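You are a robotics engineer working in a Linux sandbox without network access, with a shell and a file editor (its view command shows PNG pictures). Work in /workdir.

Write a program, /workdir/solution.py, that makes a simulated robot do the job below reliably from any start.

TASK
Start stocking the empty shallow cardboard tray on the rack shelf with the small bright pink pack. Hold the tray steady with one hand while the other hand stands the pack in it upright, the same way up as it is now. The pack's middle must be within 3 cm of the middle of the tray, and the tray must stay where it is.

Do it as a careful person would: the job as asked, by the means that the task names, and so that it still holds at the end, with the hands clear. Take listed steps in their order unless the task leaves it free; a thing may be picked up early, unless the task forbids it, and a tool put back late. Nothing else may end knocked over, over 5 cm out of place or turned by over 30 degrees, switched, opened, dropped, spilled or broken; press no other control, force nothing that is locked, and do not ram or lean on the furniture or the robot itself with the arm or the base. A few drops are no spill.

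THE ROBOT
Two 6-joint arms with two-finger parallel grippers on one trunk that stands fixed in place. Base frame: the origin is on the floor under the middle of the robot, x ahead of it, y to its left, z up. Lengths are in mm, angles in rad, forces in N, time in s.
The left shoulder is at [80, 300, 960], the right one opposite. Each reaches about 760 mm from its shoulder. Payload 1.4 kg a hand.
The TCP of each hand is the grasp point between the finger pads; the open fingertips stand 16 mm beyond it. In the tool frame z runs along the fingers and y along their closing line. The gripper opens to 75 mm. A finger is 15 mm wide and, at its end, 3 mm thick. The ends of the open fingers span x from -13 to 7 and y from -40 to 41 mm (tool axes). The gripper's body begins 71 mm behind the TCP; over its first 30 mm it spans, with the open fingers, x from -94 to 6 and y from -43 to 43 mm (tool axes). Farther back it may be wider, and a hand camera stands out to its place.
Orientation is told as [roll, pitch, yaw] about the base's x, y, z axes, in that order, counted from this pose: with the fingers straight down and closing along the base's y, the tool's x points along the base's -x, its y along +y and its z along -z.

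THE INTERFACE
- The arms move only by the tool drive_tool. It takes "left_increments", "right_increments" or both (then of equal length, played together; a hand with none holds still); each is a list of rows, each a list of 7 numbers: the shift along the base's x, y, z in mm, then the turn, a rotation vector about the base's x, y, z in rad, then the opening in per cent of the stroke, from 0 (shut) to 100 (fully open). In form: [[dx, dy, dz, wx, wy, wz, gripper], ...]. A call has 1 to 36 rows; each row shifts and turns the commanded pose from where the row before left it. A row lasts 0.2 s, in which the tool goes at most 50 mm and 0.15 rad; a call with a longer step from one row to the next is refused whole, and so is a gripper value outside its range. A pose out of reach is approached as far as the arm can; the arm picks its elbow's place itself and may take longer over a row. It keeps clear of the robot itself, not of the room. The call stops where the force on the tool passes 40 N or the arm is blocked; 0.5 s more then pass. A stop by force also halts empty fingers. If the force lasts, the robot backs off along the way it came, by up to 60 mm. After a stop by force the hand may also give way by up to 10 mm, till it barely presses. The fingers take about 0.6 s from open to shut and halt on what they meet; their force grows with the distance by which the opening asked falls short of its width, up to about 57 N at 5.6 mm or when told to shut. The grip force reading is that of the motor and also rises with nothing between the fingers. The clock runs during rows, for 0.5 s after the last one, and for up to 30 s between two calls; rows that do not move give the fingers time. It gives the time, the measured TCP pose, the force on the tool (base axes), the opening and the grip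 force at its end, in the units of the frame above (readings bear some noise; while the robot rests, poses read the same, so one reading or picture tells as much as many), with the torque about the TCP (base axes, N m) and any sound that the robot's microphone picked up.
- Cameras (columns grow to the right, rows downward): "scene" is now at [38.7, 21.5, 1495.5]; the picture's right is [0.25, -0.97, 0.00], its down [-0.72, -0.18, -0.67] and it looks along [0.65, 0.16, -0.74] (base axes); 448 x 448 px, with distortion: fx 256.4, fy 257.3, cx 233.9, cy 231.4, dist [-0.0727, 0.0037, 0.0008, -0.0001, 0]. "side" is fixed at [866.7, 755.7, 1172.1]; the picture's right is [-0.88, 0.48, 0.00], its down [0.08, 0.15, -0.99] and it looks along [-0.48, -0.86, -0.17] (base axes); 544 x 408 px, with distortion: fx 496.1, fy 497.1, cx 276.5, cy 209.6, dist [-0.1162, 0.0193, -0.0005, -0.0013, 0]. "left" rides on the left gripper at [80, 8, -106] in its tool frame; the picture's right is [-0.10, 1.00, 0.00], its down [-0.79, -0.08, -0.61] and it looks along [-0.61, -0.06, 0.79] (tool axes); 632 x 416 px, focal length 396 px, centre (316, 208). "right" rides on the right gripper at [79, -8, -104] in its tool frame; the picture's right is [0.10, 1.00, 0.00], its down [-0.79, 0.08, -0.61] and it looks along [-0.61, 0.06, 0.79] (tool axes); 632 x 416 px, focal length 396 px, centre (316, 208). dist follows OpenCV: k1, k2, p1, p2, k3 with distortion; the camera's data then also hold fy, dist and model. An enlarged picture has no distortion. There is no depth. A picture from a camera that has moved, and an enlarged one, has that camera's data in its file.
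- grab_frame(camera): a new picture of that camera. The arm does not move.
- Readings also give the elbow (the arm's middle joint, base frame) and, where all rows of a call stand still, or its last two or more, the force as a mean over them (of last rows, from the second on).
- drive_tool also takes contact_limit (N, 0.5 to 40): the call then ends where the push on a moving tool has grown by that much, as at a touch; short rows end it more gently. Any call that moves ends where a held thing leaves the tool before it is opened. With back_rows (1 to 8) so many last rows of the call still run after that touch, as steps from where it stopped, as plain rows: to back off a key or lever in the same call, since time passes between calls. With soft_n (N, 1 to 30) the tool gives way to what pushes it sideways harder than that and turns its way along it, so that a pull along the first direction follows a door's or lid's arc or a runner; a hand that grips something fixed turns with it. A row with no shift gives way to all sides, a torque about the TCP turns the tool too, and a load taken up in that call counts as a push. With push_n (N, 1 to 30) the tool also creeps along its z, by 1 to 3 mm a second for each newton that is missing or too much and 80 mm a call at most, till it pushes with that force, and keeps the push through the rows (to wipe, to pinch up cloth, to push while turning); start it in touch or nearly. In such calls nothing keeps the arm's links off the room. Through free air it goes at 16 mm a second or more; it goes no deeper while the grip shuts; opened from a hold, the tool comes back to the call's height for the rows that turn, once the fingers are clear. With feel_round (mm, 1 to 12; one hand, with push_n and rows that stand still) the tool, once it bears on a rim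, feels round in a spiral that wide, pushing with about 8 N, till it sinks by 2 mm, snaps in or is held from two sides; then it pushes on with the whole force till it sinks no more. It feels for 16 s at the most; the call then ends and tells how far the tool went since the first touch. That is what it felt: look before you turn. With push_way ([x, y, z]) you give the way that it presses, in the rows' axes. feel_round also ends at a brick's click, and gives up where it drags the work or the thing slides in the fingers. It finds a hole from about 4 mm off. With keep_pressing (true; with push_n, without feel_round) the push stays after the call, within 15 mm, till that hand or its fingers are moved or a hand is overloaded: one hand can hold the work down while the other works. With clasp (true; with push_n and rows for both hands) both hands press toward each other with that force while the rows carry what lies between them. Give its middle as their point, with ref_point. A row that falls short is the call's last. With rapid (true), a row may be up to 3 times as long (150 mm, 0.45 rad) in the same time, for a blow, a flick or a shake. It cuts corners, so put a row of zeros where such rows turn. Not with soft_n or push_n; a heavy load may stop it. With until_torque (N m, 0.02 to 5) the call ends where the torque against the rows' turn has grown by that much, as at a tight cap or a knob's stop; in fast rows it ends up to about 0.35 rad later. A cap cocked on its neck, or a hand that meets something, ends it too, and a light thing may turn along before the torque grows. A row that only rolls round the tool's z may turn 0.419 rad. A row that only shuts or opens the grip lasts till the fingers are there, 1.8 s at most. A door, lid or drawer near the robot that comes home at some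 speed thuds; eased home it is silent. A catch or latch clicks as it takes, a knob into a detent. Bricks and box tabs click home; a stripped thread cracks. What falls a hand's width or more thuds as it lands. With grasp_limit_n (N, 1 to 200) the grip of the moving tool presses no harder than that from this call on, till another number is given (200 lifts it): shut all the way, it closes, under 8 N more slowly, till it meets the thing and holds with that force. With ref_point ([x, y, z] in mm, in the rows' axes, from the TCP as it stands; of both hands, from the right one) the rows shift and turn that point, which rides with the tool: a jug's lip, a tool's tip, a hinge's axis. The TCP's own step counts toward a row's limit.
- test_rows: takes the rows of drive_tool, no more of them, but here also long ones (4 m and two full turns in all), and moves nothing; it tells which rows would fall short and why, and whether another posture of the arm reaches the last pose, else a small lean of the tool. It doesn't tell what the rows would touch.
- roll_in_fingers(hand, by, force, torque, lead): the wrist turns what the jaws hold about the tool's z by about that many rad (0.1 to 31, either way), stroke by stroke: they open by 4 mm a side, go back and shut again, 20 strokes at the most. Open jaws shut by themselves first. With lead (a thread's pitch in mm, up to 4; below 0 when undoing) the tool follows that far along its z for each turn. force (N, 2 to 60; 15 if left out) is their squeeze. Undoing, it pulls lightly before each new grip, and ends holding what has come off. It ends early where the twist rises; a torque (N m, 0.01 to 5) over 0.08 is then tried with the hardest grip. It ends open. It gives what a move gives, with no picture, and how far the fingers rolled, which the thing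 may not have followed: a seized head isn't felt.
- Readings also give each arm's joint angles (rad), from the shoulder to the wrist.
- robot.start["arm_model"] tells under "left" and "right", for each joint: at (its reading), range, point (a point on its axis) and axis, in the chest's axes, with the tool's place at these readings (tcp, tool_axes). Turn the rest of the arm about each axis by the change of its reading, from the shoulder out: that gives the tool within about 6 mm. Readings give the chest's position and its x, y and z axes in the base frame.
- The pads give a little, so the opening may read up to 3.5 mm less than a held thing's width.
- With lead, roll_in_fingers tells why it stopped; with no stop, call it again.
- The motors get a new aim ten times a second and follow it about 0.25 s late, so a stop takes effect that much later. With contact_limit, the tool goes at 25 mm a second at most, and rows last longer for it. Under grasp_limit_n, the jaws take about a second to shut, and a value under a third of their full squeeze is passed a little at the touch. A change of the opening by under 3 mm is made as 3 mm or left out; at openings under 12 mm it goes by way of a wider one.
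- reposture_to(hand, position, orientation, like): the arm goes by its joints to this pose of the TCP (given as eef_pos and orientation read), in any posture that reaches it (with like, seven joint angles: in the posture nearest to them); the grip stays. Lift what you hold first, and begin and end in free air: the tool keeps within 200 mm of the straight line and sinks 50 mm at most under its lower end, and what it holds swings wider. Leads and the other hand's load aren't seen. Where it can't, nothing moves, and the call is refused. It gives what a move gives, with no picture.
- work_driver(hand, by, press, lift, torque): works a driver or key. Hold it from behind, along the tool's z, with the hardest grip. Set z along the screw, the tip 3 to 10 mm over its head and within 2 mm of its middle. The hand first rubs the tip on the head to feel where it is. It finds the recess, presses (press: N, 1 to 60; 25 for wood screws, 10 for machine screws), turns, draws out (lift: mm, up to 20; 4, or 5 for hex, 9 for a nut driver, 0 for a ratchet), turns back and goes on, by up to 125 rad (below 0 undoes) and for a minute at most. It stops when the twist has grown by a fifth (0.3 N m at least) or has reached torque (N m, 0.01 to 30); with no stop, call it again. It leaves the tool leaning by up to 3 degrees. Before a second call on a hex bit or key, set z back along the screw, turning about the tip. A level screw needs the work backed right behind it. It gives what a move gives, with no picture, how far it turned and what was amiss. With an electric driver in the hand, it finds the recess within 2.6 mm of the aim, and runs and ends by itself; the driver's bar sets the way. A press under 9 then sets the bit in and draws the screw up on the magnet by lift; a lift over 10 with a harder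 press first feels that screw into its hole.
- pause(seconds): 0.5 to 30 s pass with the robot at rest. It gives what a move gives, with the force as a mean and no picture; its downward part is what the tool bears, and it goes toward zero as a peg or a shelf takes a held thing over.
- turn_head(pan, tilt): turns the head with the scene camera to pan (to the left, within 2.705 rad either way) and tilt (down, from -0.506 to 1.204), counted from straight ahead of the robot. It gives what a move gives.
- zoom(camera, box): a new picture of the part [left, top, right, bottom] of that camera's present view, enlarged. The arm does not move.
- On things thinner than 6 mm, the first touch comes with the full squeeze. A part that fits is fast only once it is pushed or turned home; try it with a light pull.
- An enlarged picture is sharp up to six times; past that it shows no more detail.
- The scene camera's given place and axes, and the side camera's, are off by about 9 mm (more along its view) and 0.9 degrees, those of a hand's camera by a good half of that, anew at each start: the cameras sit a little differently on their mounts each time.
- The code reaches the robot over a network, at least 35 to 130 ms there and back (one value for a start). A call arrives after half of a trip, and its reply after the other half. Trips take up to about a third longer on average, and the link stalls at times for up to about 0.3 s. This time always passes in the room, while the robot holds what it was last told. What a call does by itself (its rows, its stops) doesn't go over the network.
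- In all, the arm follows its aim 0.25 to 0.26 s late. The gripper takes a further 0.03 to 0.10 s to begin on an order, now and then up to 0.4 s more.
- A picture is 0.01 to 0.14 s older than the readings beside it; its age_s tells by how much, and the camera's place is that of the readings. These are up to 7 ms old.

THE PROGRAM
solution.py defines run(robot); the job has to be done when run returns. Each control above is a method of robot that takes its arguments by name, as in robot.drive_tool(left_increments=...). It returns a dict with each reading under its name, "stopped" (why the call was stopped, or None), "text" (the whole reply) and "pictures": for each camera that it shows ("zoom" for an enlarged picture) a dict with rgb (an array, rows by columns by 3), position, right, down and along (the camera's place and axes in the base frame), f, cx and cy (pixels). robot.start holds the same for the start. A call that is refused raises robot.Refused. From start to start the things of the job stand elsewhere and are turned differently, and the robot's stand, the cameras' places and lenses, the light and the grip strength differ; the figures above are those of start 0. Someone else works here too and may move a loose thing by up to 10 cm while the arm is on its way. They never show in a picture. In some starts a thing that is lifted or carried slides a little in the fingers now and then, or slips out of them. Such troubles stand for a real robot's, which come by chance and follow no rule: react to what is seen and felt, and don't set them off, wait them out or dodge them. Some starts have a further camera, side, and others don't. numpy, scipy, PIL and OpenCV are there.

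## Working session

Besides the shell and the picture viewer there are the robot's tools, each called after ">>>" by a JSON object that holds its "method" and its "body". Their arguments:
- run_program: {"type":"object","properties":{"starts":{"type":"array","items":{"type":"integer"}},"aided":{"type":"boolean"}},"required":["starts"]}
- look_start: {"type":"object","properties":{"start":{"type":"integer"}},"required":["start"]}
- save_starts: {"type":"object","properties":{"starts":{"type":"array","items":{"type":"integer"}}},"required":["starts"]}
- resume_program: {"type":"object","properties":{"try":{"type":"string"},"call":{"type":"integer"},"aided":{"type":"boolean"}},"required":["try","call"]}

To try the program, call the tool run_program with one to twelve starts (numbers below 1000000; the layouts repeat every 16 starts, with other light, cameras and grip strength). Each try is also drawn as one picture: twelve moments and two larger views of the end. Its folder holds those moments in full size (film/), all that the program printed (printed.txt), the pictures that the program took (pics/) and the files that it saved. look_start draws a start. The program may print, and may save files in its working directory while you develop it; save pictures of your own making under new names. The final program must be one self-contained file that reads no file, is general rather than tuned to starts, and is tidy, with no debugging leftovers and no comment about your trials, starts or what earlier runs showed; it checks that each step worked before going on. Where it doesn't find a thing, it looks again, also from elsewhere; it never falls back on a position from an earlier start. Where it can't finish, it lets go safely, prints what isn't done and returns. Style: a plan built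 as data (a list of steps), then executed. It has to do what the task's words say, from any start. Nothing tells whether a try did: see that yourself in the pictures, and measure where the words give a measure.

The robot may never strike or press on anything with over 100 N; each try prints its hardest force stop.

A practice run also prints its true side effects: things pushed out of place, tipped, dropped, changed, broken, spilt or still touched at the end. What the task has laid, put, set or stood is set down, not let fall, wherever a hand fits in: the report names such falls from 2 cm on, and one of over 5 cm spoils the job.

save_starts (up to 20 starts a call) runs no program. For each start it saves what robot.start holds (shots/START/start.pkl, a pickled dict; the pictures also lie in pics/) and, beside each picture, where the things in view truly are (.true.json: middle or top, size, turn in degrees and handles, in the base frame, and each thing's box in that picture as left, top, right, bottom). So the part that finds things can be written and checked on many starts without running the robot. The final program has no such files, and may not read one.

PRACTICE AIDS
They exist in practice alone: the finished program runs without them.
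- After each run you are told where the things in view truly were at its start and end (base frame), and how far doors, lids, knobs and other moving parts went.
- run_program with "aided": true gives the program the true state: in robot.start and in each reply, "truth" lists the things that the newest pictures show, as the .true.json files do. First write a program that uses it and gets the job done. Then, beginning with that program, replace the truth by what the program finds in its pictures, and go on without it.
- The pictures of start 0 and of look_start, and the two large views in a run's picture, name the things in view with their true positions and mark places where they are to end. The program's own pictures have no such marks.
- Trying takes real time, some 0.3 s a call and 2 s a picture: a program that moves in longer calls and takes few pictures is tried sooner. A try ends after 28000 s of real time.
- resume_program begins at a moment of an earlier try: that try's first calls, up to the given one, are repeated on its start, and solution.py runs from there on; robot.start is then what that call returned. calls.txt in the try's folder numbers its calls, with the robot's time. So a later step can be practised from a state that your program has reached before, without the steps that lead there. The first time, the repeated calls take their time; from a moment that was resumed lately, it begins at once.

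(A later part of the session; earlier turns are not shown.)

```bash
cd /workdir; sed -n 1,520p dev/main.py
```

```text
"""Stand the small pink pack in the middle of the cardboard tray while the other hand holds the tray.

The head camera finds both things; each hand's camera lines that hand up with them. A pack that is too far away
or lies across the arm is first pinched, drawn nearer and turned. Lengths are in mm and angles in rad.
A pose is (x, y, z, azimuth, pitch): the jaws close along a level line, and the fingers lean by pitch from
straight down toward azimuth.
"""
from collections import namedtuple
from itertools import product
from operator import itemgetter

import cv2
import numpy as np
from scipy.optimize import least_squares
from scipy.spatial.distance import cdist
from scipy.spatial.transform import Rotation

rad, norm = np.radians, np.linalg.norm

SHELF_Z = 872.0
TRAY = np.array([300.0, 160.0, 30.0])
TRAY_WALL, TRAY_FLOOR = 3.0, 4.0
PACK = np.array([73.0, 52.0, 59.0])
STROKE, GRIP_FORCE = 75.0, 15.0
MIDDLE_TOLERANCE = 24.0
ROUNDS = 8

UP = np.array([0.0, 0.0, 1.0])
SIDES = {"left": 1, "right": -1}
CORNERS = np.array(list(product((-1.0, 1.0), repeat=3)))
RING = np.array([[np.cos(a), np.sin(a)] for a in np.arange(16) * np.pi / 8])


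class Trouble(Exception):
    """A step did not work out."""


def require(condition, complaint):
    if not condition:
        raise Trouble(complaint)


# ------------------------------------------------------------------ geometry
def turn(vector):
    return cv2.Rodrigues(np.asarray(vector, float))[0]


def turn_between(a, b):
    return Rotation.from_matrix(b @ a.T).as_rotvec()


def heading(angle):
    return np.stack([np.cos(angle), np.sin(angle), np.zeros_like(angle)], -1)


def wrap(angle, period=2 * np.pi):
    return (angle + period / 2) % period - period / 2


def dot(a, b):
    return (a * b).sum(-1)


def grid(*ranges):
    return [values.ravel() for values in np.meshgrid(*ranges, indexing="ij")]


def poses_of(place, azimuth, pitch):
    return np.stack(np.broadcast_arrays(*np.moveaxis(place, -1, 0), azimuth, pitch), -1)


def tool_axes(pose):
    ahead, pitch = heading(pose[..., 3]), pose[..., 4:]
    x = -np.cos(pitch) * ahead - np.sin(pitch) * UP
    z = np.sin(pitch) * ahead - np.cos(pitch) * UP
    return np.stack([x, np.cross(z, x), z], -1)


def backed(pose, back, up, lean=0.0):
    """The pose drawn back against its azimuth and raised."""
    offset = -np.asarray(back)[..., None] * heading(pose[..., 3]) + np.asarray(up)[..., None] * UP
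    return poses_of(pose[..., :3] + offset, pose[..., 3], pose[..., 4] + lean)


def path(*poses, count=4):
    """Poses along straight legs through the given ones, on a new axis before the last."""
    poses = np.broadcast_arrays(*poses)
    legs = [a + (b - a) * k / count for a, b in zip(poses, poses[1:]) for k in range(count)]
    return np.stack(legs + [poses[-1]], -2)


def mirrored(*balls):
    return np.unique([[*(corner * ball[:3]), ball[3]] for ball in balls for corner in CORNERS], axis=0)


class Thing:
    """A thing that stands level. Its shape is the hull of some balls (x, y, z, radius) about its middle."""

    def __init__(self, size, balls, x, y, yaw, foot=SHELF_Z):
        self.size, self.balls, self.yaw, self.foot = size, balls, yaw, foot
        self.centre = np.array([x, y, foot + size[2] / 2])
        self.axes = turn(yaw * UP)

    def moved(self, dx, dy, dyaw, foot=None):
        x, y, _ = self.centre
        return Thing(self.size, self.balls, x + dx, y + dy, self.yaw + dyaw, foot or self.foot)

    def beside(self, points):
        """The level distance of points from the thing's footprint; below zero within it."""
        q = np.abs((points - self.centre) @ self.axes)[..., :2] - self.size[:2] / 2
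        return norm(np.maximum(q, 0), axis=-1) + np.minimum(q.max(-1), 0)

    def above(self, points):
        return np.maximum(points[..., 2] - self.foot - self.size[2], 0)


TRAY_BALLS = mirrored([*TRAY / 2, 0.0])
PACK_BALLS = mirrored([28.0, 19.4, 23.4, 6.8], [41.0, 14.0, 0.0, 0.0])


def room(tray, points, radii):
    """How far balls stay from the shelf and from the tray's floor and walls, at the least."""
    beside = tray.beside(points)
    wall = np.hypot(np.maximum(np.abs(beside + TRAY_WALL / 2) - TRAY_WALL / 2, 0), tray.above(points))
    floor = points[..., 2] - SHELF_Z - TRAY_FLOOR * (beside < 0)
    return (np.minimum(wall, floor) - radii).min(-1)


# ------------------------------------------------------------------ pictures
def disc(size):
    return cv2.getStructuringElement(cv2.MORPH_ELLIPSE, (size, size))


def opened(mask, size):
    return cv2.morphologyEx(mask.astype(np.uint8), cv2.MORPH_OPEN, disc(size)) > 0


def grown(mask, size):
    return cv2.dilate(mask.astype(np.uint8), disc(size)) > 0


def blobs(mask, least):
    """The connected parts of a mask with at least so many pixels, the largest first."""
    count, labels, stats, _ = cv2.connectedComponentsWithStats(mask.astype(np.uint8))
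    areas = stats[:, cv2.CC_STAT_AREA]
    return [labels == k for k in sorted(range(1, count), key=lambda k: -areas[k]) if areas[k] >= least]


def pixels_of(mask):
    return np.argwhere(mask)[:, ::-1].astype(float)


def filled(shape, points):
    hull = cv2.convexHull(np.clip(points, -5000, 5000).round().astype(np.int32))
    return cv2.fillConvexPoly(np.zeros(shape, np.uint8), hull, 1) > 0


def outside(polygon, points):
    """The signed distance of points from a convex polygon."""
    edges = np.roll(polygon, -1, 0) - polygon
    normals = np.column_stack([edges[:, 1], -edges[:, 0]]) / np.maximum(norm(edges, axis=1), 1e-9)[:, None]
    return (points @ normals.T - dot(polygon, normals)).max(1)


Match = namedtuple("Match", "thing shift twist met")
OUTLINE_WEIGHT = 80.0


class View:
    """A picture, its camera and its colours."""

    def __init__(self, picture):
        self.place = np.array(picture["position"], float)
        self.axes = np.column_stack([picture[key] for key in ("right", "down", "along")]).astype(float)
        self.focal = np.array([picture["f"], picture.get("fy", picture["f"])], float)
        self.middle = np.array([picture["cx"], picture["cy"]], float)
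        self.barrel = picture["dist"][0] if "dist" in picture else 0.0

        smooth = cv2.GaussianBlur(np.asarray(picture["rgb"], np.float32) / 255, (0, 0), 0.9)
        red, green, blue = cv2.split(smooth)
        self.hue, saturation, self.value = cv2.split(cv2.cvtColor(smooth, cv2.COLOR_RGB2HSV))
        self.shape, light = self.value.shape, np.percentile(self.value, 75)
        warmth = (red - blue) / (self.value + 0.02)
        self.red = red - green
        self.tint = self.red / (red + green + 0.03)
        self.purple = (blue - green) / np.maximum(self.red, 0.01)
        self.brown = opened((self.hue > 18) & (self.hue < 60) & (warmth > 0.18) & (self.value > 0.07), 3)
        self.pink = (self.tint > 0.2) & (self.purple > 0.1) & (self.purple < 0.8) & (self.value > 0.45 * light)
        self.border = np.pad(np.zeros(np.subtract(self.shape, 6), bool), 3, constant_values=True)
        self.black = opened((self.value < 0.45 * light) & (warmth < 0.15) & (saturation < 0.5), 5)
        self.gripper = np.zeros(self.shape, bool)

    def project(self, points, shift=(0, 0, 0), twist=(0, 0, 0)):
        local = (points - self.place - shift) @ (turn(twist) @ self.axes)
        depth = np.maximum(local[..., 2:], 5.0)
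        flat = local[..., :2] / depth
        return self.middle + self.focal * flat * (1 + self.barrel * dot(flat, flat)[..., None]), depth

    def on_level(self, pixels, z):
        flat = (np.atleast_2d(pixels) - self.middle) / self.focal
        flat = flat / (1 + self.barrel * dot(flat, flat)[:, None])
        rays = np.column_stack([flat, np.ones(len(flat))]) @ self.axes.T
        return self.place + rays * (z - self.place[2]) / np.minimum(rays[:, 2:], -1e-3)

    def silhouette(self, thing, shift=(0, 0, 0), twist=(0, 0, 0), margin=0.0):
        pixels, depth = self.project(thing.centre + thing.balls[:, :3] @ thing.axes.T, shift, twist)
        radii = (thing.balls[:, 3:] + margin) * self.focal[0] / depth
        if radii.any():
            pixels = (pixels[:, None] + RING * radii[:, None]).reshape(-1, 2)
        return pixels[cv2.convexHull(pixels.astype(np.float32), returnPoints=False)[:, 0]]

    def around(self, thing, margin):
        """The region of the picture within margin (mm) of a thing."""
        return filled(self.shape, self.silhouette(thing, margin=margin))

    def hide(self, points, radii):
        """Count what lies behind these balls as hidden by a gripper."""
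        pixels, depths = self.project(points)
        for pixel, depth, radius in zip(pixels, depths, radii + 8):
            if depth > radius:
                self.gripper |= filled(self.shape, pixel + RING * radius * self.focal[0] / depth)

    def edge(self, mask, hidden=False):
        """Points on a mask's edge where nothing cuts the thing off."""
        contours = cv2.findContours(mask.astype(np.uint8), cv2.RETR_EXTERNAL, cv2.CHAIN_APPROX_NONE)[0]
        points = np.concatenate([*contours, np.zeros((0, 1, 2), int)])[:, 0]
        points = points[~(grown(self.gripper | hidden, 13) | self.border)[points[:, 1], points[:, 0]]]
        return points[::len(points) // 250 + 1].astype(float)

    def tray_edge(self, tray):
        """The edge of the cardboard about where the tray is expected. Wood, which is redder, is left out,
        and so is the edge along the pack and along the pink glow that it casts on the card."""
        expected, region = self.around(tray, 0), self.around(tray, 70)
        if (self.brown & expected).sum() < 600:
            return np.zeros((0, 2))
        redder = wrap(self.hue, 360) <= np.median(self.hue[self.brown & expected]) - 8
        parts = [blob for blob in blobs(opened(self.brown & region & ~redder, 3), 600) if expected[blob].mean() > 0.3]
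        glow = opened(expected & redder & (self.tint > 0.08), 3)
        return self.edge(np.any([np.zeros(self.shape, bool), *parts], 0), ~region | glow)

    def pack_edge(self, pack, tray, margin):
        """The edge of what is pink within margin (mm) of a pack. Dark red, which is less purple, is left out,
        and so are the edges of the white print and of tray walls that stand in front."""
        region = self.around(pack, margin)
        seed = self.pink & region
        if seed.sum() < 60:
            return np.zeros((0, 2))
        seed &= self.value >= np.percentile(self.value[seed], 60)
        red, tint, purple = (np.median(colour[seed]) for colour in (self.red, self.tint, self.purple))
        mask = region & (self.red > 0.18 * red) & (self.tint > 0.2 * tint) & (self.purple > purple - 0.12)
        parts = [blob for blob in blobs(opened(mask, 5), 30) if (blob & seed).sum() > 0.02 * seed.sum()]
        if not parts:
            return np.zeros((0, 2))
        mask &= grown(np.any(parts, 0), 5)
        return self.edge(filled(self.shape, pixels_of(mask)), ~grown(mask, 21) | self.walls_before(pack, tray))

    def walls_before(self, pack, tray):
        """The region of the tray's walls that stand between the camera and the pack."""
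        region = np.zeros(self.shape, bool)
        camera, middle = (np.array([self.place, pack.centre]) - tray.centre) @ tray.axes
        for axis, side in product((0, 1), (-1, 1)):
            if (side * camera[axis] > TRAY[axis] / 2) != (side * middle[axis] > TRAY[axis] / 2):
                wall = CORNERS[CORNERS[:, axis] == side] * (TRAY / 2 + [0, 0, 6])
                region |= filled(self.shape, self.project(tray.centre + wall @ tray.axes.T)[0])
        return region & self.brown

    def match(self, thing, outline, scales, thing_spread=(0, 0, 0), camera_spread=(0,) * 6):
        """Fit a thing's silhouette to an outline, from coarse to fine scales (mm). The thing (x, y, yaw) and the
        camera (shift, twist) give way by their spreads. met is the share of the outline that the fit meets."""
        if len(outline) < 30:
            return Match(thing, np.zeros(3), np.zeros(3), 0.0)
        spread = np.concatenate([thing_spread, camera_spread])
        loose, pixel = spread > 0, norm(thing.centre - self.place) / self.focal[0]

        def unpack(x):
            values = np.zeros(9)
            values[loose] = x * spread[loose]
            return thing.moved(*values[:3]), values[3:6], values[6:]

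        def misses(x):
            return (outside(self.silhouette(*unpack(x)), outline) + 0.5) * pixel

        def residuals(x, scale):
            miss = misses(x) / scale
            return np.concatenate([np.sign(miss) * np.sqrt(np.log1p(miss ** 2) * OUTLINE_WEIGHT / len(miss)), x])

        x = np.zeros(loose.sum())
        for scale in scales:
            x = least_squares(residuals, x, args=(scale,), max_nfev=25).x
        return Match(*unpack(x), np.mean(np.exp(-0.5 * (misses(x) / (2 * scales[-1])) ** 2)))

    def shows_upright(self, pack):
        """Whether the white band that is printed along the pack's top faces up."""
        def tint(*across):
            points = np.column_stack(grid(np.arange(-20, 21, 2), across, PACK[2] / 2))
            pixels = self.project(pack.centre + points @ pack.axes.T)[0].astype(np.float32)
            return np.median(cv2.remap(self.tint, pixels[None], None, cv2.INTER_LINEAR))

        return tint(-4, -2, 0, 2, 4) < 0.6 * tint(-19, -16, 16, 19)

    def fingertips(self):
        """The pixels of the two open fingertips in a hand camera's picture, or None."""
        width = self.shape[1]
        fingers = [blob for blob in blobs(self.black, 3000) if blob[-3:].any()]
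        tips = []
        for start, stop in ((width // 5, width // 2), (width // 2, 4 * width // 5)):
            found = pixels_of(np.any(fingers, 0)[:, start:stop]) + [start, 0] if fingers else []
            if not len(found):
                return None
            top = found[:, 1].min()
            tips.append([found[found[:, 1] < top + 6, 0].mean(), top])
        return np.array(tips)


class Head:
    """The head camera. Its height and tilt are put right by the tray, which lies level and has a known size."""

    def __init__(self, robot):
        self.robot, self.gaze = robot, None
        self.shift, self.twist = np.zeros(3), np.zeros(3)

    def placed(self, picture):
        view = View(picture)
        view.place, view.axes = view.place + self.shift, turn(self.twist) @ view.axes
        return view

    def wide(self, gaze):
        if gaze != self.gaze:
            self.robot.turn_head(pan=gaze[0], tilt=gaze[1])
            self.gaze = gaze
        return self.placed(self.robot.grab_frame(camera="scene")["pictures"]["scene"])

    def close(self, wide, thing, margin):
        pixels, limit = wide.silhouette(thing, margin=margin), np.array(wide.shape[::-1])
        low, high = pixels.min(0), pixels.max(0)
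        half = np.clip((high - low).max() / 2, limit.max() / 12, limit.min() / 2)
        middle = np.clip((low + high) / 2, half, limit - half)
        box = [int(value) for value in (*(middle - half), *(middle + half))]
        return self.placed(self.robot.zoom(camera="scene", box=box)["pictures"]["zoom"])

    def find_tray(self, wide, level):
        best, best_overlap = None, 0.6
        for blob in blobs(wide.brown, 600)[:8]:
            spots = wide.on_level(pixels_of(blob), SHELF_Z + TRAY[2] / 2)[:, :2]
            (x, y), sides, angle = cv2.minAreaRect(spots.astype(np.float32))
            if not (200 < x < 1000 and abs(y) < 700 and 150 < max(sides) < 450):
                continue
            for yaw in (rad(angle), rad(angle + 90)):
                tray = wide.match(Thing(TRAY, TRAY_BALLS, x, y, yaw), wide.edge(blob), (24, 6), (60, 60, 0.4)).thing
                expected = wide.around(tray, 0)
                overlap = (expected & blob).sum() / (expected | blob).sum()
                if overlap > best_overlap:
                    best, best_overlap = tray, overlap
        if best is None:
            return None
        view = self.close(wide, best, 20)
        camera = np.array([3, 3, 10, 0.007, 0.007, 0]) * level
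        found = view.match(best, view.tray_edge(best), (8, 3, 1), (20, 20, 0.1), camera)
        if found.met < 0.6:
            return None
        self.shift, self.twist = self.shift + found.shift, self.twist + found.twist
        wide.place, wide.axes = wide.place + found.shift, turn(found.twist) @ wide.axes
        return found.thing

    def find_pack(self, wide, tray):
        """The pack, or None, and whether it stands upright. In warm light it is sought among less purple things."""
        masks = [grown(wide.pink & (wide.purple > least), 5) for least in (0.33, 0.17)]
        for blob in [blob for mask in masks for blob in blobs(mask, 80)[:4]]:
            middle = wide.on_level(pixels_of(blob).mean(0), SHELF_Z + PACK[2] / 2)[0]
            if not (200 < middle[0] < 1100 and abs(middle[1]) < 700):
                continue
            guess = Thing(PACK, PACK_BALLS, *middle[:2], 0.0, SHELF_Z + TRAY_FLOOR * (tray.beside(middle) < 0))
            view = self.close(wide, guess, 30)
            edge = view.pack_edge(guess, tray, 30)
            fits = [view.match(guess.moved(0, 0, yaw), edge, (6, 1.5), (30, 30, 0.5)) for yaw in rad(range(0, 180, 30))]
            found = max(fits, key=lambda fit: fit.met)
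            if found.met > 0.65:
                return found.thing, view.shows_upright(found.thing)
        return None, False


# ------------------------------------------------------------------ the arms
UPPER_ARM, FOREARM, WRIST_LINK = 264.0, 252.2, 74.0
FULL_STRETCH = UPPER_ARM + FOREARM - 3
WRIST_IN_TOOL = np.array([-43.6, 0.0, -166.5])
FINGERTIPS = np.array([[5.0, -38.5, 16.0], [5.0, 38.5, 16.0]])
FINGER_CORNERS = np.array([[x, y, z] for x, z, thick in ((7, 17, 4), (-5, 17, 4), (7, -60, 26), (-94, -55, 26))
                           for y in (0, thick)], float)
PALM_CORNERS = CORNERS * [52, 45, 12] + [-43, 0, -70]
FINGER_BALLS = np.array([[3.5, 39.5, 13, 3], [-2, 39.5, 13, 3], [2, 42, -2, 5], [0, 45, -18, 7], [-2, 48, -36, 10],
                         [-4, 52, -58, 14], [-45, 52, -55, 16], [-84, 46, -62, 12]])
BODY_BALLS = np.array([[-44, 0, -95, 40], [-44, 0, -155, 36], [-79, 52, -63, 19], [-79, -52, -63, 19],
                       [-4, 33, -80, 12], [-4, -33, -80, 12], *([x, 0, -118, 8] for x in (15, 35, 55))], float)
CAMERA_BLOCK = np.array([84.0, 8.0, -118.0])


class Hand:
    """One arm. Its true pose is its reading plus the shift and twist that its camera has found."""

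    def __init__(self, robot, name):
        self.robot, self.name, self.side = robot, name, SIDES[name]
        self.base = np.array([60.0, 300.0 * self.side, 960.0])
        self.parked = np.array([245.0, 450.0 * self.side, SHELF_Z + 140, rad(39) * self.side, rad(18)])
        self.shift, self.twist, self.mishaps = np.zeros(3), np.eye(3), []
        self.note(robot.start)
        self.command, self.grip = self.read, STROKE
        view = View(robot.start["pictures"][name])
        self.told_lens = self.read[1].T @ (view.place - self.read[0])
        self.lens, self.lens_axes = self.told_lens, self.read[1].T @ view.axes
        block = CAMERA_BLOCK * [1, self.side, 1] + 5.5 * CORNERS @ self.lens_axes.T
        self.balls = np.vstack([BODY_BALLS, np.c_[block, np.full(8, 6.0)]])

    # what the arm can do
    def bearing(self, point):
        return np.arctan2(point[..., 1] - self.base[1], point[..., 0] - self.base[0])

    def distance(self, point):
        return norm((point - self.base)[..., :2], axis=-1)

    def as_read(self, pose):
        return pose[..., :3] - self.shift, self.twist.T @ tool_axes(pose)

    def posture(self, place, axes):
        """For readings: the reach that is left (mm; below zero out of reach), shoulder, elbow and forearm's end."""
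        wrist, along = place + axes @ WRIST_IN_TOOL, axes[..., 2]
        ahead = heading(self.bearing(wrist))
        shoulder = self.base + 20 * ahead

        def direction(angle):
            return np.sin(angle)[..., None] * ahead + np.cos(angle)[..., None] * UP

        link = np.arctan2(dot(along, ahead), along[..., 2]) % (2 * np.pi)
        span = wrist - WRIST_LINK * direction(link) - shoulder
        stretch = norm(span, axis=-1)
        bend = np.arccos(np.clip((stretch ** 2 - UPPER_ARM ** 2 - FOREARM ** 2) / (2 * UPPER_ARM * FOREARM), -1, 1))
        upper = np.arctan2(dot(span, ahead), span[..., 2]) - bend * FOREARM / (UPPER_ARM + FOREARM)
        roll = np.arccos(np.clip(dot(direction(link + np.pi / 2), axes[..., 0]), -1, 1))
        swing = np.arcsin(np.clip(np.abs(dot(along, np.cross(UP, ahead))), 0, 1))
        joints = [1.48 - np.abs(link - upper - bend - 0.243), 1.4 - swing, 1.95 - roll, 2.7 - bend]
        left = np.minimum(FULL_STRETCH - stretch, 200 * np.min(joints, 0))
        return left, shoulder, shoulder + UPPER_ARM * direction(upper), shoulder + span

    def within_reach(self, place, axes):
        _, shoulder, _, end = self.posture(place, axes)
        return place - (end - shoulder) * max(1 - FULL_STRETCH / norm(end - shoulder), 0), axes

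    def reach(self, pose):
        return self.posture(*self.as_read(pose))[0]

    def body(self, pose, opening=STROKE):
        """The hand as balls: their middles at the poses, and their radii."""
        finger = FINGER_BALLS - [0, (STROKE - opening) / 2, 0, 0]
        balls = np.vstack([finger, finger * [1, -1, 1, 1], self.balls])
        return pose[..., None, :3] + balls[:, :3] @ np.swapaxes(tool_axes(pose), -1, -2), balls[:, 3]

    def limb(self, pose, opening=STROKE):
        """The hand, the forearm and the wrist's outer motor as balls."""
        (points, radii), (_, _, elbow, end) = self.body(pose, opening), self.posture(pose[..., :3], tool_axes(pose))
        wrist = pose[..., :3] + tool_axes(pose) @ WRIST_IN_TOOL
        motor = wrist + np.cross(wrist - end, np.cross(UP, heading(self.bearing(wrist))))
        points = np.concatenate([points, path(elbow, end), motor[..., None, :]], -2)
        return points, np.r_[radii, 40, 34, 34, 36, 52, 34]

    # moving
    def note(self, reply):
        axes = Rotation.from_euler("xyz", reply[self.name + "_orientation"]).as_matrix() @ np.diag([-1, 1, -1])
        self.read = np.array(reply[self.name + "_eef_pos"], float), axes
        self.opening = reply[self.name + "_opening"]

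    @property
    def pose(self):
        _, closing, along = (self.twist @ self.read[1]).T
        azimuth = np.arctan2(-closing[0], closing[1])
        return poses_of(self.read[0] + self.shift, azimuth, np.arctan2(along @ heading(azimuth), -along[2]))

    def drive(self, stations, rest, **options):
        """Go through stations (place and axes as they would read). The command keeps the lead that it has on the
        reading. False where the gripper ends the call for a lost load: with a soft load, only a look tells."""
        lead, lead_turn = self.command[0] - self.read[0], self.command[1] @ self.read[1].T
        commands = [self.command] + [self.within_reach(place + lead, lead_turn @ axes) for place, axes in stations]
        rows, percent = [], float(100 * self.grip / STROKE)
        for (place, axes), (next_place, next_axes) in zip(commands, commands[1:]):
            shift, spin = next_place - place, turn_between(axes, next_axes)
            count = int(max(norm(shift) / 48, norm(spin) / 0.145)) + 1
            rows += [[*map(float, shift / count), *map(float, spin / count), percent]] * count
        rows += [[0.0] * 6 + [percent]] * rest
        for first in range(0, len(rows), 36):
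            reply = self.robot.drive_tool(**{self.name + "_increments": rows[first:first + 36]}, **options)
            self.note(reply)
            if reply["stopped"] or "out of reach" in reply["text"]:
                self.command, why = self.read, reply["stopped"] or "out of reach"
                require("left the tool" in why or not stations, f"the {self.name} hand did not get through: {why}")
                return False
        self.command = commands[-1]
        return True

    def go(self, *poses, step=35.0):
        """Move through poses along straight legs, by about step (mm) a row."""
        legs, at = [], self.pose
        for pose in poses:
            count = int(max(norm(pose[:3] - at[:3]), 300 * norm(pose[3:] - at[3:])) / step) + 1
            legs += list(path(at, pose, count=count)[1:])
            at = pose
        return self.drive([self.as_read(pose) for pose in legs], rest=2)

    def settle(self, pose, within=2.5, tries=6):
        """Make up for the joints' friction until the hand has got to the pose."""
        place, axes = self.within_reach(*self.as_read(pose))
        for gain in np.linspace(0.9, 0.7, tries):
            shift, spin = place - self.read[0], turn_between(self.read[1], axes)
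            if norm(shift) < within and norm(spin) < 0.007 * within:
                return
            self.drive([(self.read[0] + gain * shift, turn(gain * spin) @ self.read[1])], rest=1)
        require(norm(place - self.read[0]) < 9, f"the {self.name} hand does not get to its place")

        self.grip = opening
        if not self.drive([], rest=4, grasp_limit_n=GRIP_FORCE):
            self.drive([], rest=3)
```

```bash
cd /workdir; sed -n 520,1020p dev/main.py
```

```text
    # seeing
    def look(self):
        """A picture from the hand's camera, placed by all that is known of the hand."""
        view = View(self.robot.grab_frame(camera=self.name)["pictures"][self.name])
        axes = view.axes @ self.lens_axes.T
        self.read = view.place - axes @ self.told_lens, axes
        return self.placed(view)

    def placed(self, view):
        axes = self.twist @ self.read[1]
        view.place, view.axes = self.read[0] + self.shift + axes @ self.lens, axes @ self.lens_axes
        finger = FINGER_CORNERS + [0, self.opening / 2, 0]
        parts = [view.place + (part - self.lens) @ axes.T for part in (finger, finger * [1, -1, 1], PALM_CORNERS)]
        view.gripper = np.any([filled(view.shape, view.project(part)[0]) for part in parts], 0)
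        return view

    def find_lens(self, view):
        """Find the camera's place on the hand from where it sees the open fingertips."""
        seen = view.fingertips()
        if seen is None:
            return False

        def residuals(offset):
            local = (FINGERTIPS - self.told_lens - offset) @ self.lens_axes
            return np.r_[(view.middle + view.focal * local[:, :2] / local[:, 2:] - seen).ravel(), offset / 5]

        best = least_squares(residuals, np.zeros(3))
        if np.abs(best.fun[:4]).max() > 4 or norm(best.x) > 22:
            return False
        self.lens = self.told_lens + best.x
        self.placed(view)
        return True

    def correct(self, view, found):
        """Take over that the camera was found shifted and twisted from its place in the view."""
        self.twist = turn(found.twist) @ self.twist
        self.shift = view.place + found.shift - self.twist @ self.read[1] @ self.lens - self.read[0]


# ------------------------------------------------------------------ choosing poses
Grip = namedtuple("Grip", "hand look near at opening")
Stocking = namedtuple("Stocking", "cost grip put hold pack_first")
Drawing = namedtuple("Drawing", "cost promise grip begin end pack")
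first = itemgetter(0)
SAFE_Z = SHELF_Z + 130
CARRY_HEIGHT = 44.0
DRAW_HEIGHT = 7.0
SQUARE_OPENING = 42.0
WALL_OPENING = 44.0
PACK_FIRST_COST = 10.0


def short_of(value, wanted):
    """A cost that grows as value falls under wanted, and is infinite below zero."""
    return np.where(value < 0, np.inf, np.maximum(1 - value / wanted, 0) ** 2)


def way_cost(hand, tray, way, reach=12.0, clear=14.0, opening=STROKE):
    """The cost of ways (poses along the last axis but one) by reach, by room and by mishaps on them."""
    least = room(tray, *hand.body(way, opening)).min(-1)
    mishaps = sum(np.exp(-norm((way - pose) / [40, 40, 40, 0.3, 0.3], axis=-1) ** 2).max(-1) for pose in hand.mishaps)
    return 1.5 * short_of(hand.reach(way).min(-1), reach) + 4 * short_of(least - 5, clear) + 1.5 * mishaps


def approach(at, steep):
    """The pose to look from and the one from which the fingers move in."""
    lean = -np.clip(at[..., 4] - rad(40), 0, rad(12))
    return backed(at, 115.0, 65.0, lean), backed(at, np.where(steep, 32.0, 55.0), np.where(steep, 42.0, 28.0))


def cheapest(costs, count):
    order = np.argsort(costs)[:count]
    return order[np.isfinite(costs[order])]


def square_poses(hand, centre, yaw, foot, askew, back, height, pitch):
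    """Poses that take packs by their broad faces, and the cost of the grips as such."""
    bearing = hand.bearing(centre)
    place = centre * [1, 1, 0] + (foot + height)[..., None] * UP
    azimuth = bearing + wrap(yaw - bearing, np.pi)
    at = poses_of(place - back[..., None] * heading(azimuth), azimuth + askew, pitch)
    return at, (askew / rad(11)) ** 2 + (back / 12) ** 2 + ((height - 40) / 7) ** 2 + ((pitch - rad(35)) / rad(22)) ** 2


def square_grips(hand, pack, tray):
    """The grips by which the pack can be carried, the best first, each with its cost."""
    askew, back, height, pitch, steep = grid(rad([-14, -7, 0, 7, 14]), [3.0, 12.0], [40.0, 45.0],
                                             rad(np.arange(10, 58, 2)), [False, True])
    at, costs = square_poses(hand, pack.centre, pack.yaw, pack.foot, askew, back, height, pitch)
    look, near = approach(at, steep)
    costs = costs + 0.3 * steep + way_cost(hand, tray, path(look, near, at, lifted(hand, at, pack.foot)))
    return [(costs[k], Grip(hand, look[k], near[k], at[k], SQUARE_OPENING)) for k in cheapest(costs, 400)]


def lifted(hand, at, foot):
    inward = np.clip(hand.reach(at) - 20, -12, 0)[..., None] * heading(hand.bearing(at))
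    return poses_of(at[..., :3] + inward + (SHELF_Z + CARRY_HEIGHT - foot) * UP, at[..., 3], at[..., 4])


def taken_along(at, pack, centre, spin):
    """Where the hand at pose at must go for the pack that it holds to turn by spin and get to centre."""
    x, y, z = np.moveaxis(at[..., :3] - pack.centre, -1, 0)
    cos, sin = np.cos(spin), np.sin(spin)
    offset = np.stack(np.broadcast_arrays(x * cos - y * sin, x * sin + y * cos, z), -1)
    return poses_of(centre + offset, at[..., 3] + spin, at[..., 4])


def over_tray(put):
    return backed(put, 0.0, CARRY_HEIGHT - TRAY_FLOOR)


def way_out(put):
    return backed(put, 30.0, 45.0), backed(put, 90.0, 100.0)


def way_home(hand, pose):
    """The way up to a safe height and on to the parking place, leaning or turning as the arm's reach demands."""
    rise = max(SAFE_Z - pose[2], 0.0)
    top = backed(pose, 0.6 * rise * np.sin(pose[4]), rise, max(rad(24) - pose[4], 0.0))
    half, bearing = (pose + top) / 2, hand.bearing(top)
    pitch, inward, share = grid(np.maximum(rad([24, 32, 40]), top[4]), [0.0, 25.0, 50.0], [0.0, 0.25, 0.5])
    tops = poses_of(top[:3] - inward[:, None] * heading(bearing), top[3] + share * (bearing - top[3]), pitch)
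    reach = hand.reach(path(half, tops, hand.parked, count=10)[:, 5:]).min(-1)
    effort = 5 * pitch + inward / 25 + 6 * share
    return half, tops[np.argmax(np.minimum(reach, 10) - effort)], hand.parked


def put_poses(grip, pack, tray):
    """The poses in which a grip stands the pack in the tray's middle, the best first, each with its cost."""
    hand, swing = grip.hand, rad(np.arange(-60, 61, 12))
    centre = tray.centre * [1, 1, 0] + (SHELF_Z + TRAY_FLOOR + PACK[2] / 2) * UP
    put = taken_along(grip.at, pack, centre, hand.bearing(centre) + swing - grip.at[3])
    way = path(lifted(hand, grip.at, pack.foot), over_tray(put), put, *way_out(put))
    costs = (swing / rad(45)) ** 2 + way_cost(hand, tray, way, reach=20.0, clear=18.0)
    return [(costs[k], put[k]) for k in cheapest(costs, len(costs))]


def tray_holds(hand, tray):
    """The poses in which the hand pinches a wall of the tray, the best first, each with its cost."""
    wall, share, pitch = grid(np.arange(4), np.linspace(-1, 1, 7), rad(np.arange(8, 49, 5)))
    outward = tray.yaw + wall * np.pi / 2
    depth, length = TRAY[wall % 2] / 2 - TRAY_WALL / 2, TRAY[1 - wall % 2] / 2 - 30
    place = tray.centre + depth[:, None] * heading(outward) + (share * length)[:, None] * heading(outward + np.pi / 2)
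    place[:, 2] = SHELF_Z + 12 + 16 * np.cos(pitch) + 6.5 * np.sin(pitch)
    bearing = hand.bearing(place)
    at = poses_of(place, bearing + wrap(outward + np.pi / 2 - bearing, np.pi), pitch)
    look, near = backed(at, 60.0, 85.0, -np.maximum(pitch - rad(28), 0)), backed(at, 8.0, 36.0)
    costs = way_cost(hand, tray, path(look, near, at, count=3), 25.0, 2.0, WALL_OPENING)
    costs += 0.4 * share ** 2 + ((pitch - rad(22)) / rad(20)) ** 2 + ((at[:, 3] - bearing) / rad(70)) ** 2
    return [(costs[k], Grip(hand, look[k], near[k], at[k], 1.5)) for k in cheapest(costs, 80)]


def crowding(other, poses, hand, way):
    """The cost of the other hand's being in each of the poses while the hand goes its way."""
    (ours, our_radii), (theirs, their_radii) = other.limb(poses, TRAY_WALL), hand.limb(way)
    theirs = np.concatenate([theirs, theirs + other.shift - hand.shift])  # as they are, and as the robot reads them
    gaps = cdist(ours.reshape(-1, 3), theirs.reshape(-1, 3)).reshape(*ours.shape[:2], *theirs.shape[:2])
    apart = ((gaps - their_radii).min((-1, -2)) - our_radii).min(-1)
    return 4 * short_of(apart, 57.0) + 4 * short_of(apart, 22.0)


def hold_costs(holds, pack, grip, put):
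    """What the holds cost with the room that they leave for the pack and for the arm that carries it:
    one row for holding the tray first, and one for holding it once the pack hangs over it."""
    hand, other = grip.hand, holds[0][1].hand
    poses = np.array([(hold.look, hold.near, hold.at) for _, hold in holds])
    points, radii = other.body(poses, WALL_OPENING)
    from_pack = (np.hypot(pack.beside(points), pack.above(points)) - radii).min((-1, -2))
    fetch = np.vstack([path(hand.parked, grip.look, grip.at, count=3),
                       path(lifted(hand, grip.at, pack.foot), over_tray(put), count=3)])
    fetching = crowding(other, poses[:, 2], hand, fetch)
    waiting = crowding(other, poses[:, 0], hand, over_tray(put)[None])
    putting = crowding(other, poses[:, 2], hand, path(over_tray(put), put, *way_out(put), hand.parked, count=3))
    tray_first = np.maximum(fetching, putting) + 2 * short_of(from_pack - 12, 30.0)
    pack_first = np.maximum(waiting, putting) + PACK_FIRST_COST
    return np.array([tray_first, pack_first]) + [cost for cost, _ in holds]


def choose_stocking(hands, pack, tray, limit=np.inf):
    """The grip, the pose in the tray and the hold of the tray that go together best, or None if all cost over limit."""
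    carries, best = [], None
    for hand, other in (hands, hands[::-1]):
        grips = {}
        for cost, grip in square_grips(hand, pack, tray):
            grips.setdefault(grip.at[4] // rad(4), (cost, grip))
        holds = tray_holds(other, tray) if grips else []
        carries += [(grip_cost + cost, grip, put, holds) for grip_cost, grip in grips.values() if holds
                    for cost, put in put_poses(grip, pack, tray)]
    for carry_cost, grip, put, holds in sorted(carries, key=first):
        holds = [hold for hold in holds if carry_cost + first(hold) < limit]
        if not holds:
            continue
        costs = carry_cost + hold_costs(holds, pack, grip, put)
        if costs.min() < limit:
            limit, (pack_first, k) = costs.min(), divmod(costs.argmin(), len(holds))
            best = Stocking(limit, grip, put, holds[k][1], bool(pack_first))
    return best


def near_part(pack, azimuth):
    """For fingers that come along azimuth: how far ahead of the pack's middle and to its left their tips
    should be to have its near end or corner between them, and how wide that part is."""
    rim = (PACK_BALLS[PACK_BALLS[:, 3] > 0][:, None, :2] + RING * PACK_BALLS[:, 3].max()).reshape(-1, 2)
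    rim = rim[cv2.convexHull(rim.astype(np.float32), returnPoints=False)[:, 0]]
    rim = path(rim, np.roll(rim, 1, 0), count=30).reshape(-1, 2) @ turn((pack.yaw - azimuth) * UP)[:2, :2].T
    for depth in np.arange(38, 15, -1):
        part = rim[rim[:, 0] < rim[:, 0].min() + depth, 1]
        if np.ptp(part) < 61:
            break
    return rim[:, 0].min() + depth, (part.min() + part.max()) / 2, np.ptp(part)


def pinches(hand, pack, tray):
    """The grips on the pack's near end or corner by which it can be drawn along, each with its cost."""
    found = []
    for azimuth in hand.bearing(pack.centre) + rad(np.arange(-60, 61, 5)):
        askew = abs(wrap(pack.yaw - azimuth, np.pi))
        if askew > rad(54):
            continue
        ahead, left, width = near_part(pack, azimuth)
        shy, height, pitch, steep = grid([0.0, 5.0, 10.0], [40.0, 45.0, 50.0], rad(np.arange(10, 66, 2)), [False, True])
        place = pack.centre + (ahead - 14 - shy)[:, None] * heading(azimuth) + left * heading(azimuth + np.pi / 2)
        place[:, 2] = pack.foot + height
        at = poses_of(place, azimuth, pitch)
        look, near = approach(at, steep)
        costs = way_cost(hand, tray, path(look, near, at)) + 0.3 * steep + (shy / 6) ** 2 + ((height - 40) / 7) ** 2
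        costs += (askew / rad(42)) ** 4 + ((pitch - rad(35)) / rad(22)) ** 2
        opening = 0.72 * width - 0.8 * shy
        found += [(costs[k], Grip(hand, look[k], near[k], at[k], opening[k])) for k in cheapest(costs, 2)]
    return found


def drawings(hand, pack, tray):
    """The ways in which the hand can pinch the pack and take it nearer, the most promising first."""
    distance, direction, spin = grid([0.0, 25.0, 50.0, 75.0, 100.0], rad([-75, -50, -25, 0, 25, 50, 75]),
                                     rad(np.arange(-80, 81, 10)))
    centre = pack.centre - distance[:, None] * heading(hand.bearing(pack.centre) + direction)
    at, costs = square_poses(hand, centre[:, None], pack.yaw + spin[:, None], pack.foot, 0.0, np.array(3.0),
                             np.array(41.0), rad(np.arange(25, 58, 4)))
    promise = (costs + way_cost(hand, tray, path(approach(at, False)[1], at, count=2), 25.0, 22.0)).min(-1)
    promise = np.minimum(promise, 8 + hand.distance(centre) / 30)
    rim = pack.centre + pack.balls[pack.balls[:, 2] <= 0, :3] @ pack.axes.T
    swept = taken_along(poses_of(rim, 0.0, 0.0), pack, centre[:, None], spin[:, None])[..., :3]
    free = np.abs(tray.beside(path(rim, swept)[..., 1:, :])).min((-1, -2)) - 12
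    effort = (distance / 110) ** 2 + (spin / rad(100)) ** 2 + (direction / rad(120)) ** 2 + 1.0 * (distance == 0)
    on_free_shelf = (centre[:, 0] <= pack.centre[0]) & (centre[:, 0] >= min(pack.centre[0], tray.centre[0]))
    effort += 2 * short_of(free, 30.0) + np.where(on_free_shelf, 0, np.inf)
    grips = sorted(pinches(hand, pack, tray), key=first)[:12]
    if not grips:
        return []
    at = np.array([grip.at for _, grip in grips])[:, None]
    end = taken_along(at, pack, centre, spin)
    begin = backed(at + 0.3 * (taken_along(at, pack, centre, 0 * spin) - at), 0.0, DRAW_HEIGHT)
    ways = path(begin, backed(end, 0.0, DRAW_HEIGHT), end, way_out(end)[0], count=3)
    costs = effort + [cost + way_cost(hand, tray, way, reach=6.0) for (cost, _), way in zip(grips, ways)]
    return [Drawing(costs[g, k], promise[k], grips[g][1], begin[g, k], end[g, k],
                    pack.moved(*(centre[k] - pack.centre)[:2], spin[k]))
            for k in cheapest(costs.min(0) + promise, 150) for g in [costs[:, k].argmin()]]


def choose_drawing(hands, pack, tray, limit=np.inf):
    """The drawing that costs least together with the stocking that can follow it, or None if all cost over limit."""
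    best = None
    for hand in hands:
        tried = []
        for drawing in drawings(hand, pack, tray):
            if len(tried) < 8 and drawing.cost < limit and all(norm(drawing.pack.centre - old) > 30 for old in tried):
                tried.append(drawing.pack.centre)
                stocking = choose_stocking(hands, drawing.pack, tray, limit - drawing.cost)
                cost = drawing.cost + (stocking.cost if stocking else 20 + drawing.promise)
                if cost < limit:
                    limit, best = cost, drawing
    return best


# ------------------------------------------------------------------ the steps
GAZES = [(0.0, 0.9), (0.3, 0.85), (-0.3, 0.85), (0.0, 0.7)]
Load = namedtuple("Load", "hand pose pack offset")


def spread(shift, twist):
    return np.repeat([shift, rad(twist)], 3)


class Job:
    """What is known of the scene, and the steps that the plans are made of."""

    def __init__(self, robot):
        self.head = Head(robot)
        self.hands = [Hand(robot, name) for name in SIDES]
        self.tray = self.pack = self.load = None
        self.upright = False

    def park(self, hand):
        """Open the hand, raise it off the shelf and take it out of the way."""
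        if self.load and self.load.hand is hand:
            self.load = None
        if hand.grip < STROKE:
            hand.set_grip(min(hand.grip + 20, STROKE))
        if norm(hand.pose[:3] - hand.parked[:3]) > 40:
            hand.go(*way_home(hand, hand.pose), step=45.0)
        if hand.grip < STROKE:
            hand.set_grip(STROKE)

    def survey(self):
        """Find the tray and the pack with the head camera."""
        for gaze in GAZES:
            wide = self.head.wide(gaze)
            tray = self.head.find_tray(wide, level=self.tray is None)
            self.tray = tray or self.tray
            self.pack, self.upright = self.head.find_pack(wide, tray) if tray else (None, False)
            if self.pack:
                return
        raise Trouble("the pink pack was not found" if self.tray else "the tray was not found")

    def line_up(self, hand):
        """Find where the hand truly is from its camera's look at its fingertips and at the tray."""
        bearing, distance = hand.bearing(self.tray.centre), hand.distance(self.tray.centre)
        for back, swing in ((150, 0.0), (120, 0.15), (180, -0.15)):
            place = hand.base * [1, 1, 0] + max(distance - back, 250) * heading(bearing) + (SHELF_Z + 143) * UP
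            hand.go(poses_of(place, bearing + swing * hand.side, rad(25)), step=45.0)
            view = hand.look()
            if hand.find_lens(view):
                found = view.match(self.tray, view.tray_edge(self.tray), (25, 8, 3, 1), camera_spread=spread(15, 3))
                if found.met > 0.6 and norm(hand.shift + found.shift) < 50 and norm(found.twist) < rad(12):
                    hand.correct(view, found)
                    return
        raise Trouble(f"the {hand.name} hand's camera does not find the tray")

    def see_tray(self, hand, tolerance):
        view = hand.look()
        if self.load:
            view.hide(*self.load.hand.body(self.load.hand.pose, SQUARE_OPENING))
        found = view.match(self.tray, view.tray_edge(self.tray), (tolerance, 8, 3, 1),
                           camera_spread=spread(tolerance / 5, tolerance / 14))
        require(found.met > 0.6 and norm(found.shift) < tolerance, "the tray is not where it was")
        return view, found

    def see_pack(self, hand, tolerance):
        view = hand.look()
        edge = view.pack_edge(self.pack, self.tray, 30)
        found = view.match(self.pack, edge, (20, 5, 1.5), camera_spread=spread(10, 0))
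        require(found.met > 0.6 and norm(found.shift) < tolerance, "the pack is not where it was")
        return view, found

    def close_in(self, grip, see):
        """Bring the open fingers round a thing, aiming anew at each station."""
        hand = grip.hand
        hand.go(grip.look, step=45.0)
        hand.correct(*see(hand, 35))
        hand.go(grip.near, step=25.0)
        hand.settle(grip.near, within=3.0)
        hand.correct(*see(hand, 17))
        hand.settle(grip.near, within=3.0)
        hand.go(grip.at, step=15.0)
        hand.settle(grip.at)
        hand.correct(*see(hand, 12))
        hand.settle(grip.at)

    def hold_tray(self, grip):
        grip.hand.set_grip(WALL_OPENING)
        self.close_in(grip, self.see_tray)
        grip.hand.set_grip(grip.opening)
        self.see_tray(grip.hand, 12)

    def take_pack(self, grip):
        self.close_in(grip, self.see_pack)
        grip.hand.set_grip(grip.opening)
        self.load = Load(grip.hand, grip.hand.pose, self.pack, np.zeros(5))
        self.check_load()

    def check_load(self):
        """See that the pack is in the fingers, and note the offset that makes up for its sliding in them."""
        hand, gripped, pack, _ = self.load
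        view, pose = hand.look(), hand.pose
        spin = pose[3] - gripped[3]
        centre = pose[:3] + turn(spin * UP) @ (pack.centre - gripped[:3])
        pack = pack.moved(*(centre - pack.centre)[:2], spin, centre[2] - PACK[2] / 2)
        found = view.match(pack, view.pack_edge(pack, self.tray, 30), (12, 5, 2), (0, 0, 0.2), spread(8, 0))
        held = found.met > 0.5 and norm(found.shift) < 25
        self.load = self.load._replace(offset=np.r_[found.shift, 0, 0]) if held else None
        require(held, "the pack has slipped out of the fingers")

    def carry(self, pose, within=3.0):
        hand = self.load.hand
        for _ in range(4):
            if hand.go(pose + self.load.offset, step=20.0):
                break
            self.check_load()
        hand.settle(pose + self.load.offset, within)
        self.check_load()

    def lift(self, pose):
        """Carry upward, and rather not correct downward: after that the soft joints would sag on the level."""
        self.carry(pose, within=7.5)

    def set_down(self, pose):
        hand, pose = self.load.hand, backed(pose + self.load.offset, 0.0, -1.0)
        hand.go(pose, step=10.0)
        hand.settle(pose, within=3.0, tries=2)
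        hand.set_grip(STROKE)
        self.load = None
        hand.go(*way_out(pose), step=20.0)

    def note_mishap(self):
        """Later plans rather keep away from where the hands are now."""
        for hand in self.hands:
            hand.mishaps.append(hand.pose)

    def pack_is_in_the_middle(self):
        return norm((self.pack.centre - self.tray.centre)[:2]) < MIDDLE_TOLERANCE


# ------------------------------------------------------------------ the plans
Step = namedtuple("Step", "name action arguments")


def clearing_plan(job):
    return [Step(f"clearing the {hand.name} hand", job.park, [hand]) for hand in job.hands]


def looking_plan(job):
    return [Step("finding the tray and the pack", job.survey, [])]


def lining_up_plan(job):
    return [Step(f"lining up the {hand.name} hand", action, [hand])
            for hand in job.hands for action in (job.line_up, job.park)]


def stocking_plan(job, stocking):
    _, grip, put, hold, pack_first = stocking
    holding = [Step("holding the tray", job.hold_tray, [hold])]
    fetching = [Step("taking the pack", job.take_pack, [grip]),
                Step("lifting the pack", job.lift, [lifted(grip.hand, grip.at, job.pack.foot)]),
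                Step("carrying the pack", job.carry, [over_tray(put)])]
    checking = [Step("checking the pack", job.check_load, [])]
    return [*(fetching + holding + checking if pack_first else holding + fetching),
            Step("standing the pack in the tray", job.set_down, [put]),
            Step("clearing the hand", job.park, [grip.hand]),
            Step("letting go of the tray", job.park, [hold.hand])]


def drawing_plan(job, drawing):
    return [Step("pinching the pack", job.take_pack, [drawing.grip]),
            Step("easing the pack off the shelf", job.carry, [drawing.begin]),
            Step("drawing the pack nearer", job.carry, [backed(drawing.end, 0.0, DRAW_HEIGHT)]),
            Step("setting the pack down", job.set_down, [drawing.end])]


def working_plan(job):
    """Stock the tray at once where that is easy, or no harder than with drawing the pack nearer first."""
    stocking = choose_stocking(job.hands, job.pack, job.tray)
    cost = stocking.cost if stocking else np.inf
    drawing = choose_drawing(job.hands, job.pack, job.tray, cost - 2) if cost > 7 else None
    if drawing:
        return drawing_plan(job, drawing)
    if stocking:
        return stocking_plan(job, stocking)
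    return [Step("choosing a grip", require, [False, "no hand can get at the pack"])]


def putting_back_plan(job):
    hand, gripped, pack, _ = job.load
    above = lifted(hand, gripped, pack.foot)
    return [*(Step("making way", job.park, [other]) for other in job.hands if other is not hand),
            Step("lifting the pack", job.lift, [backed(hand.pose, 0.0, above[2] - hand.pose[2])]),
            Step("carrying the pack back", job.carry, [above]),
            Step("putting the pack back", job.set_down, [gripped])]


def execute(robot, plan):
    """Do the steps in their order. The first that fails is reported and ends the plan."""
    for step in plan:
        try:
            step.action(*step.arguments)
        except (Trouble, robot.Refused) as trouble:
            print(f"Trouble in {step.name}: {trouble}.")
            return False
    return True


def run(robot):
    job = Job(robot)
    for rounds_left in reversed(range(ROUNDS + 1)):
        cleared = [execute(robot, [step]) for step in clearing_plan(job)]
        if not (all(cleared) and execute(robot, looking_plan(job))):
            continue
        if job.pack_is_in_the_middle():
            print("Done: the pack stands upright in the middle of the tray." if job.upright else
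                  "Not done: the pack is in the middle of the tray, but not upright.")
            return
        if rounds_left and execute(robot, lining_up_plan(job)) and not execute(robot, working_plan(job)):
            job.note_mishap()
        if job.load:
            execute(robot, putting_back_plan(job))
    print("Not done: the pack does not stand in the middle of the tray.")
```

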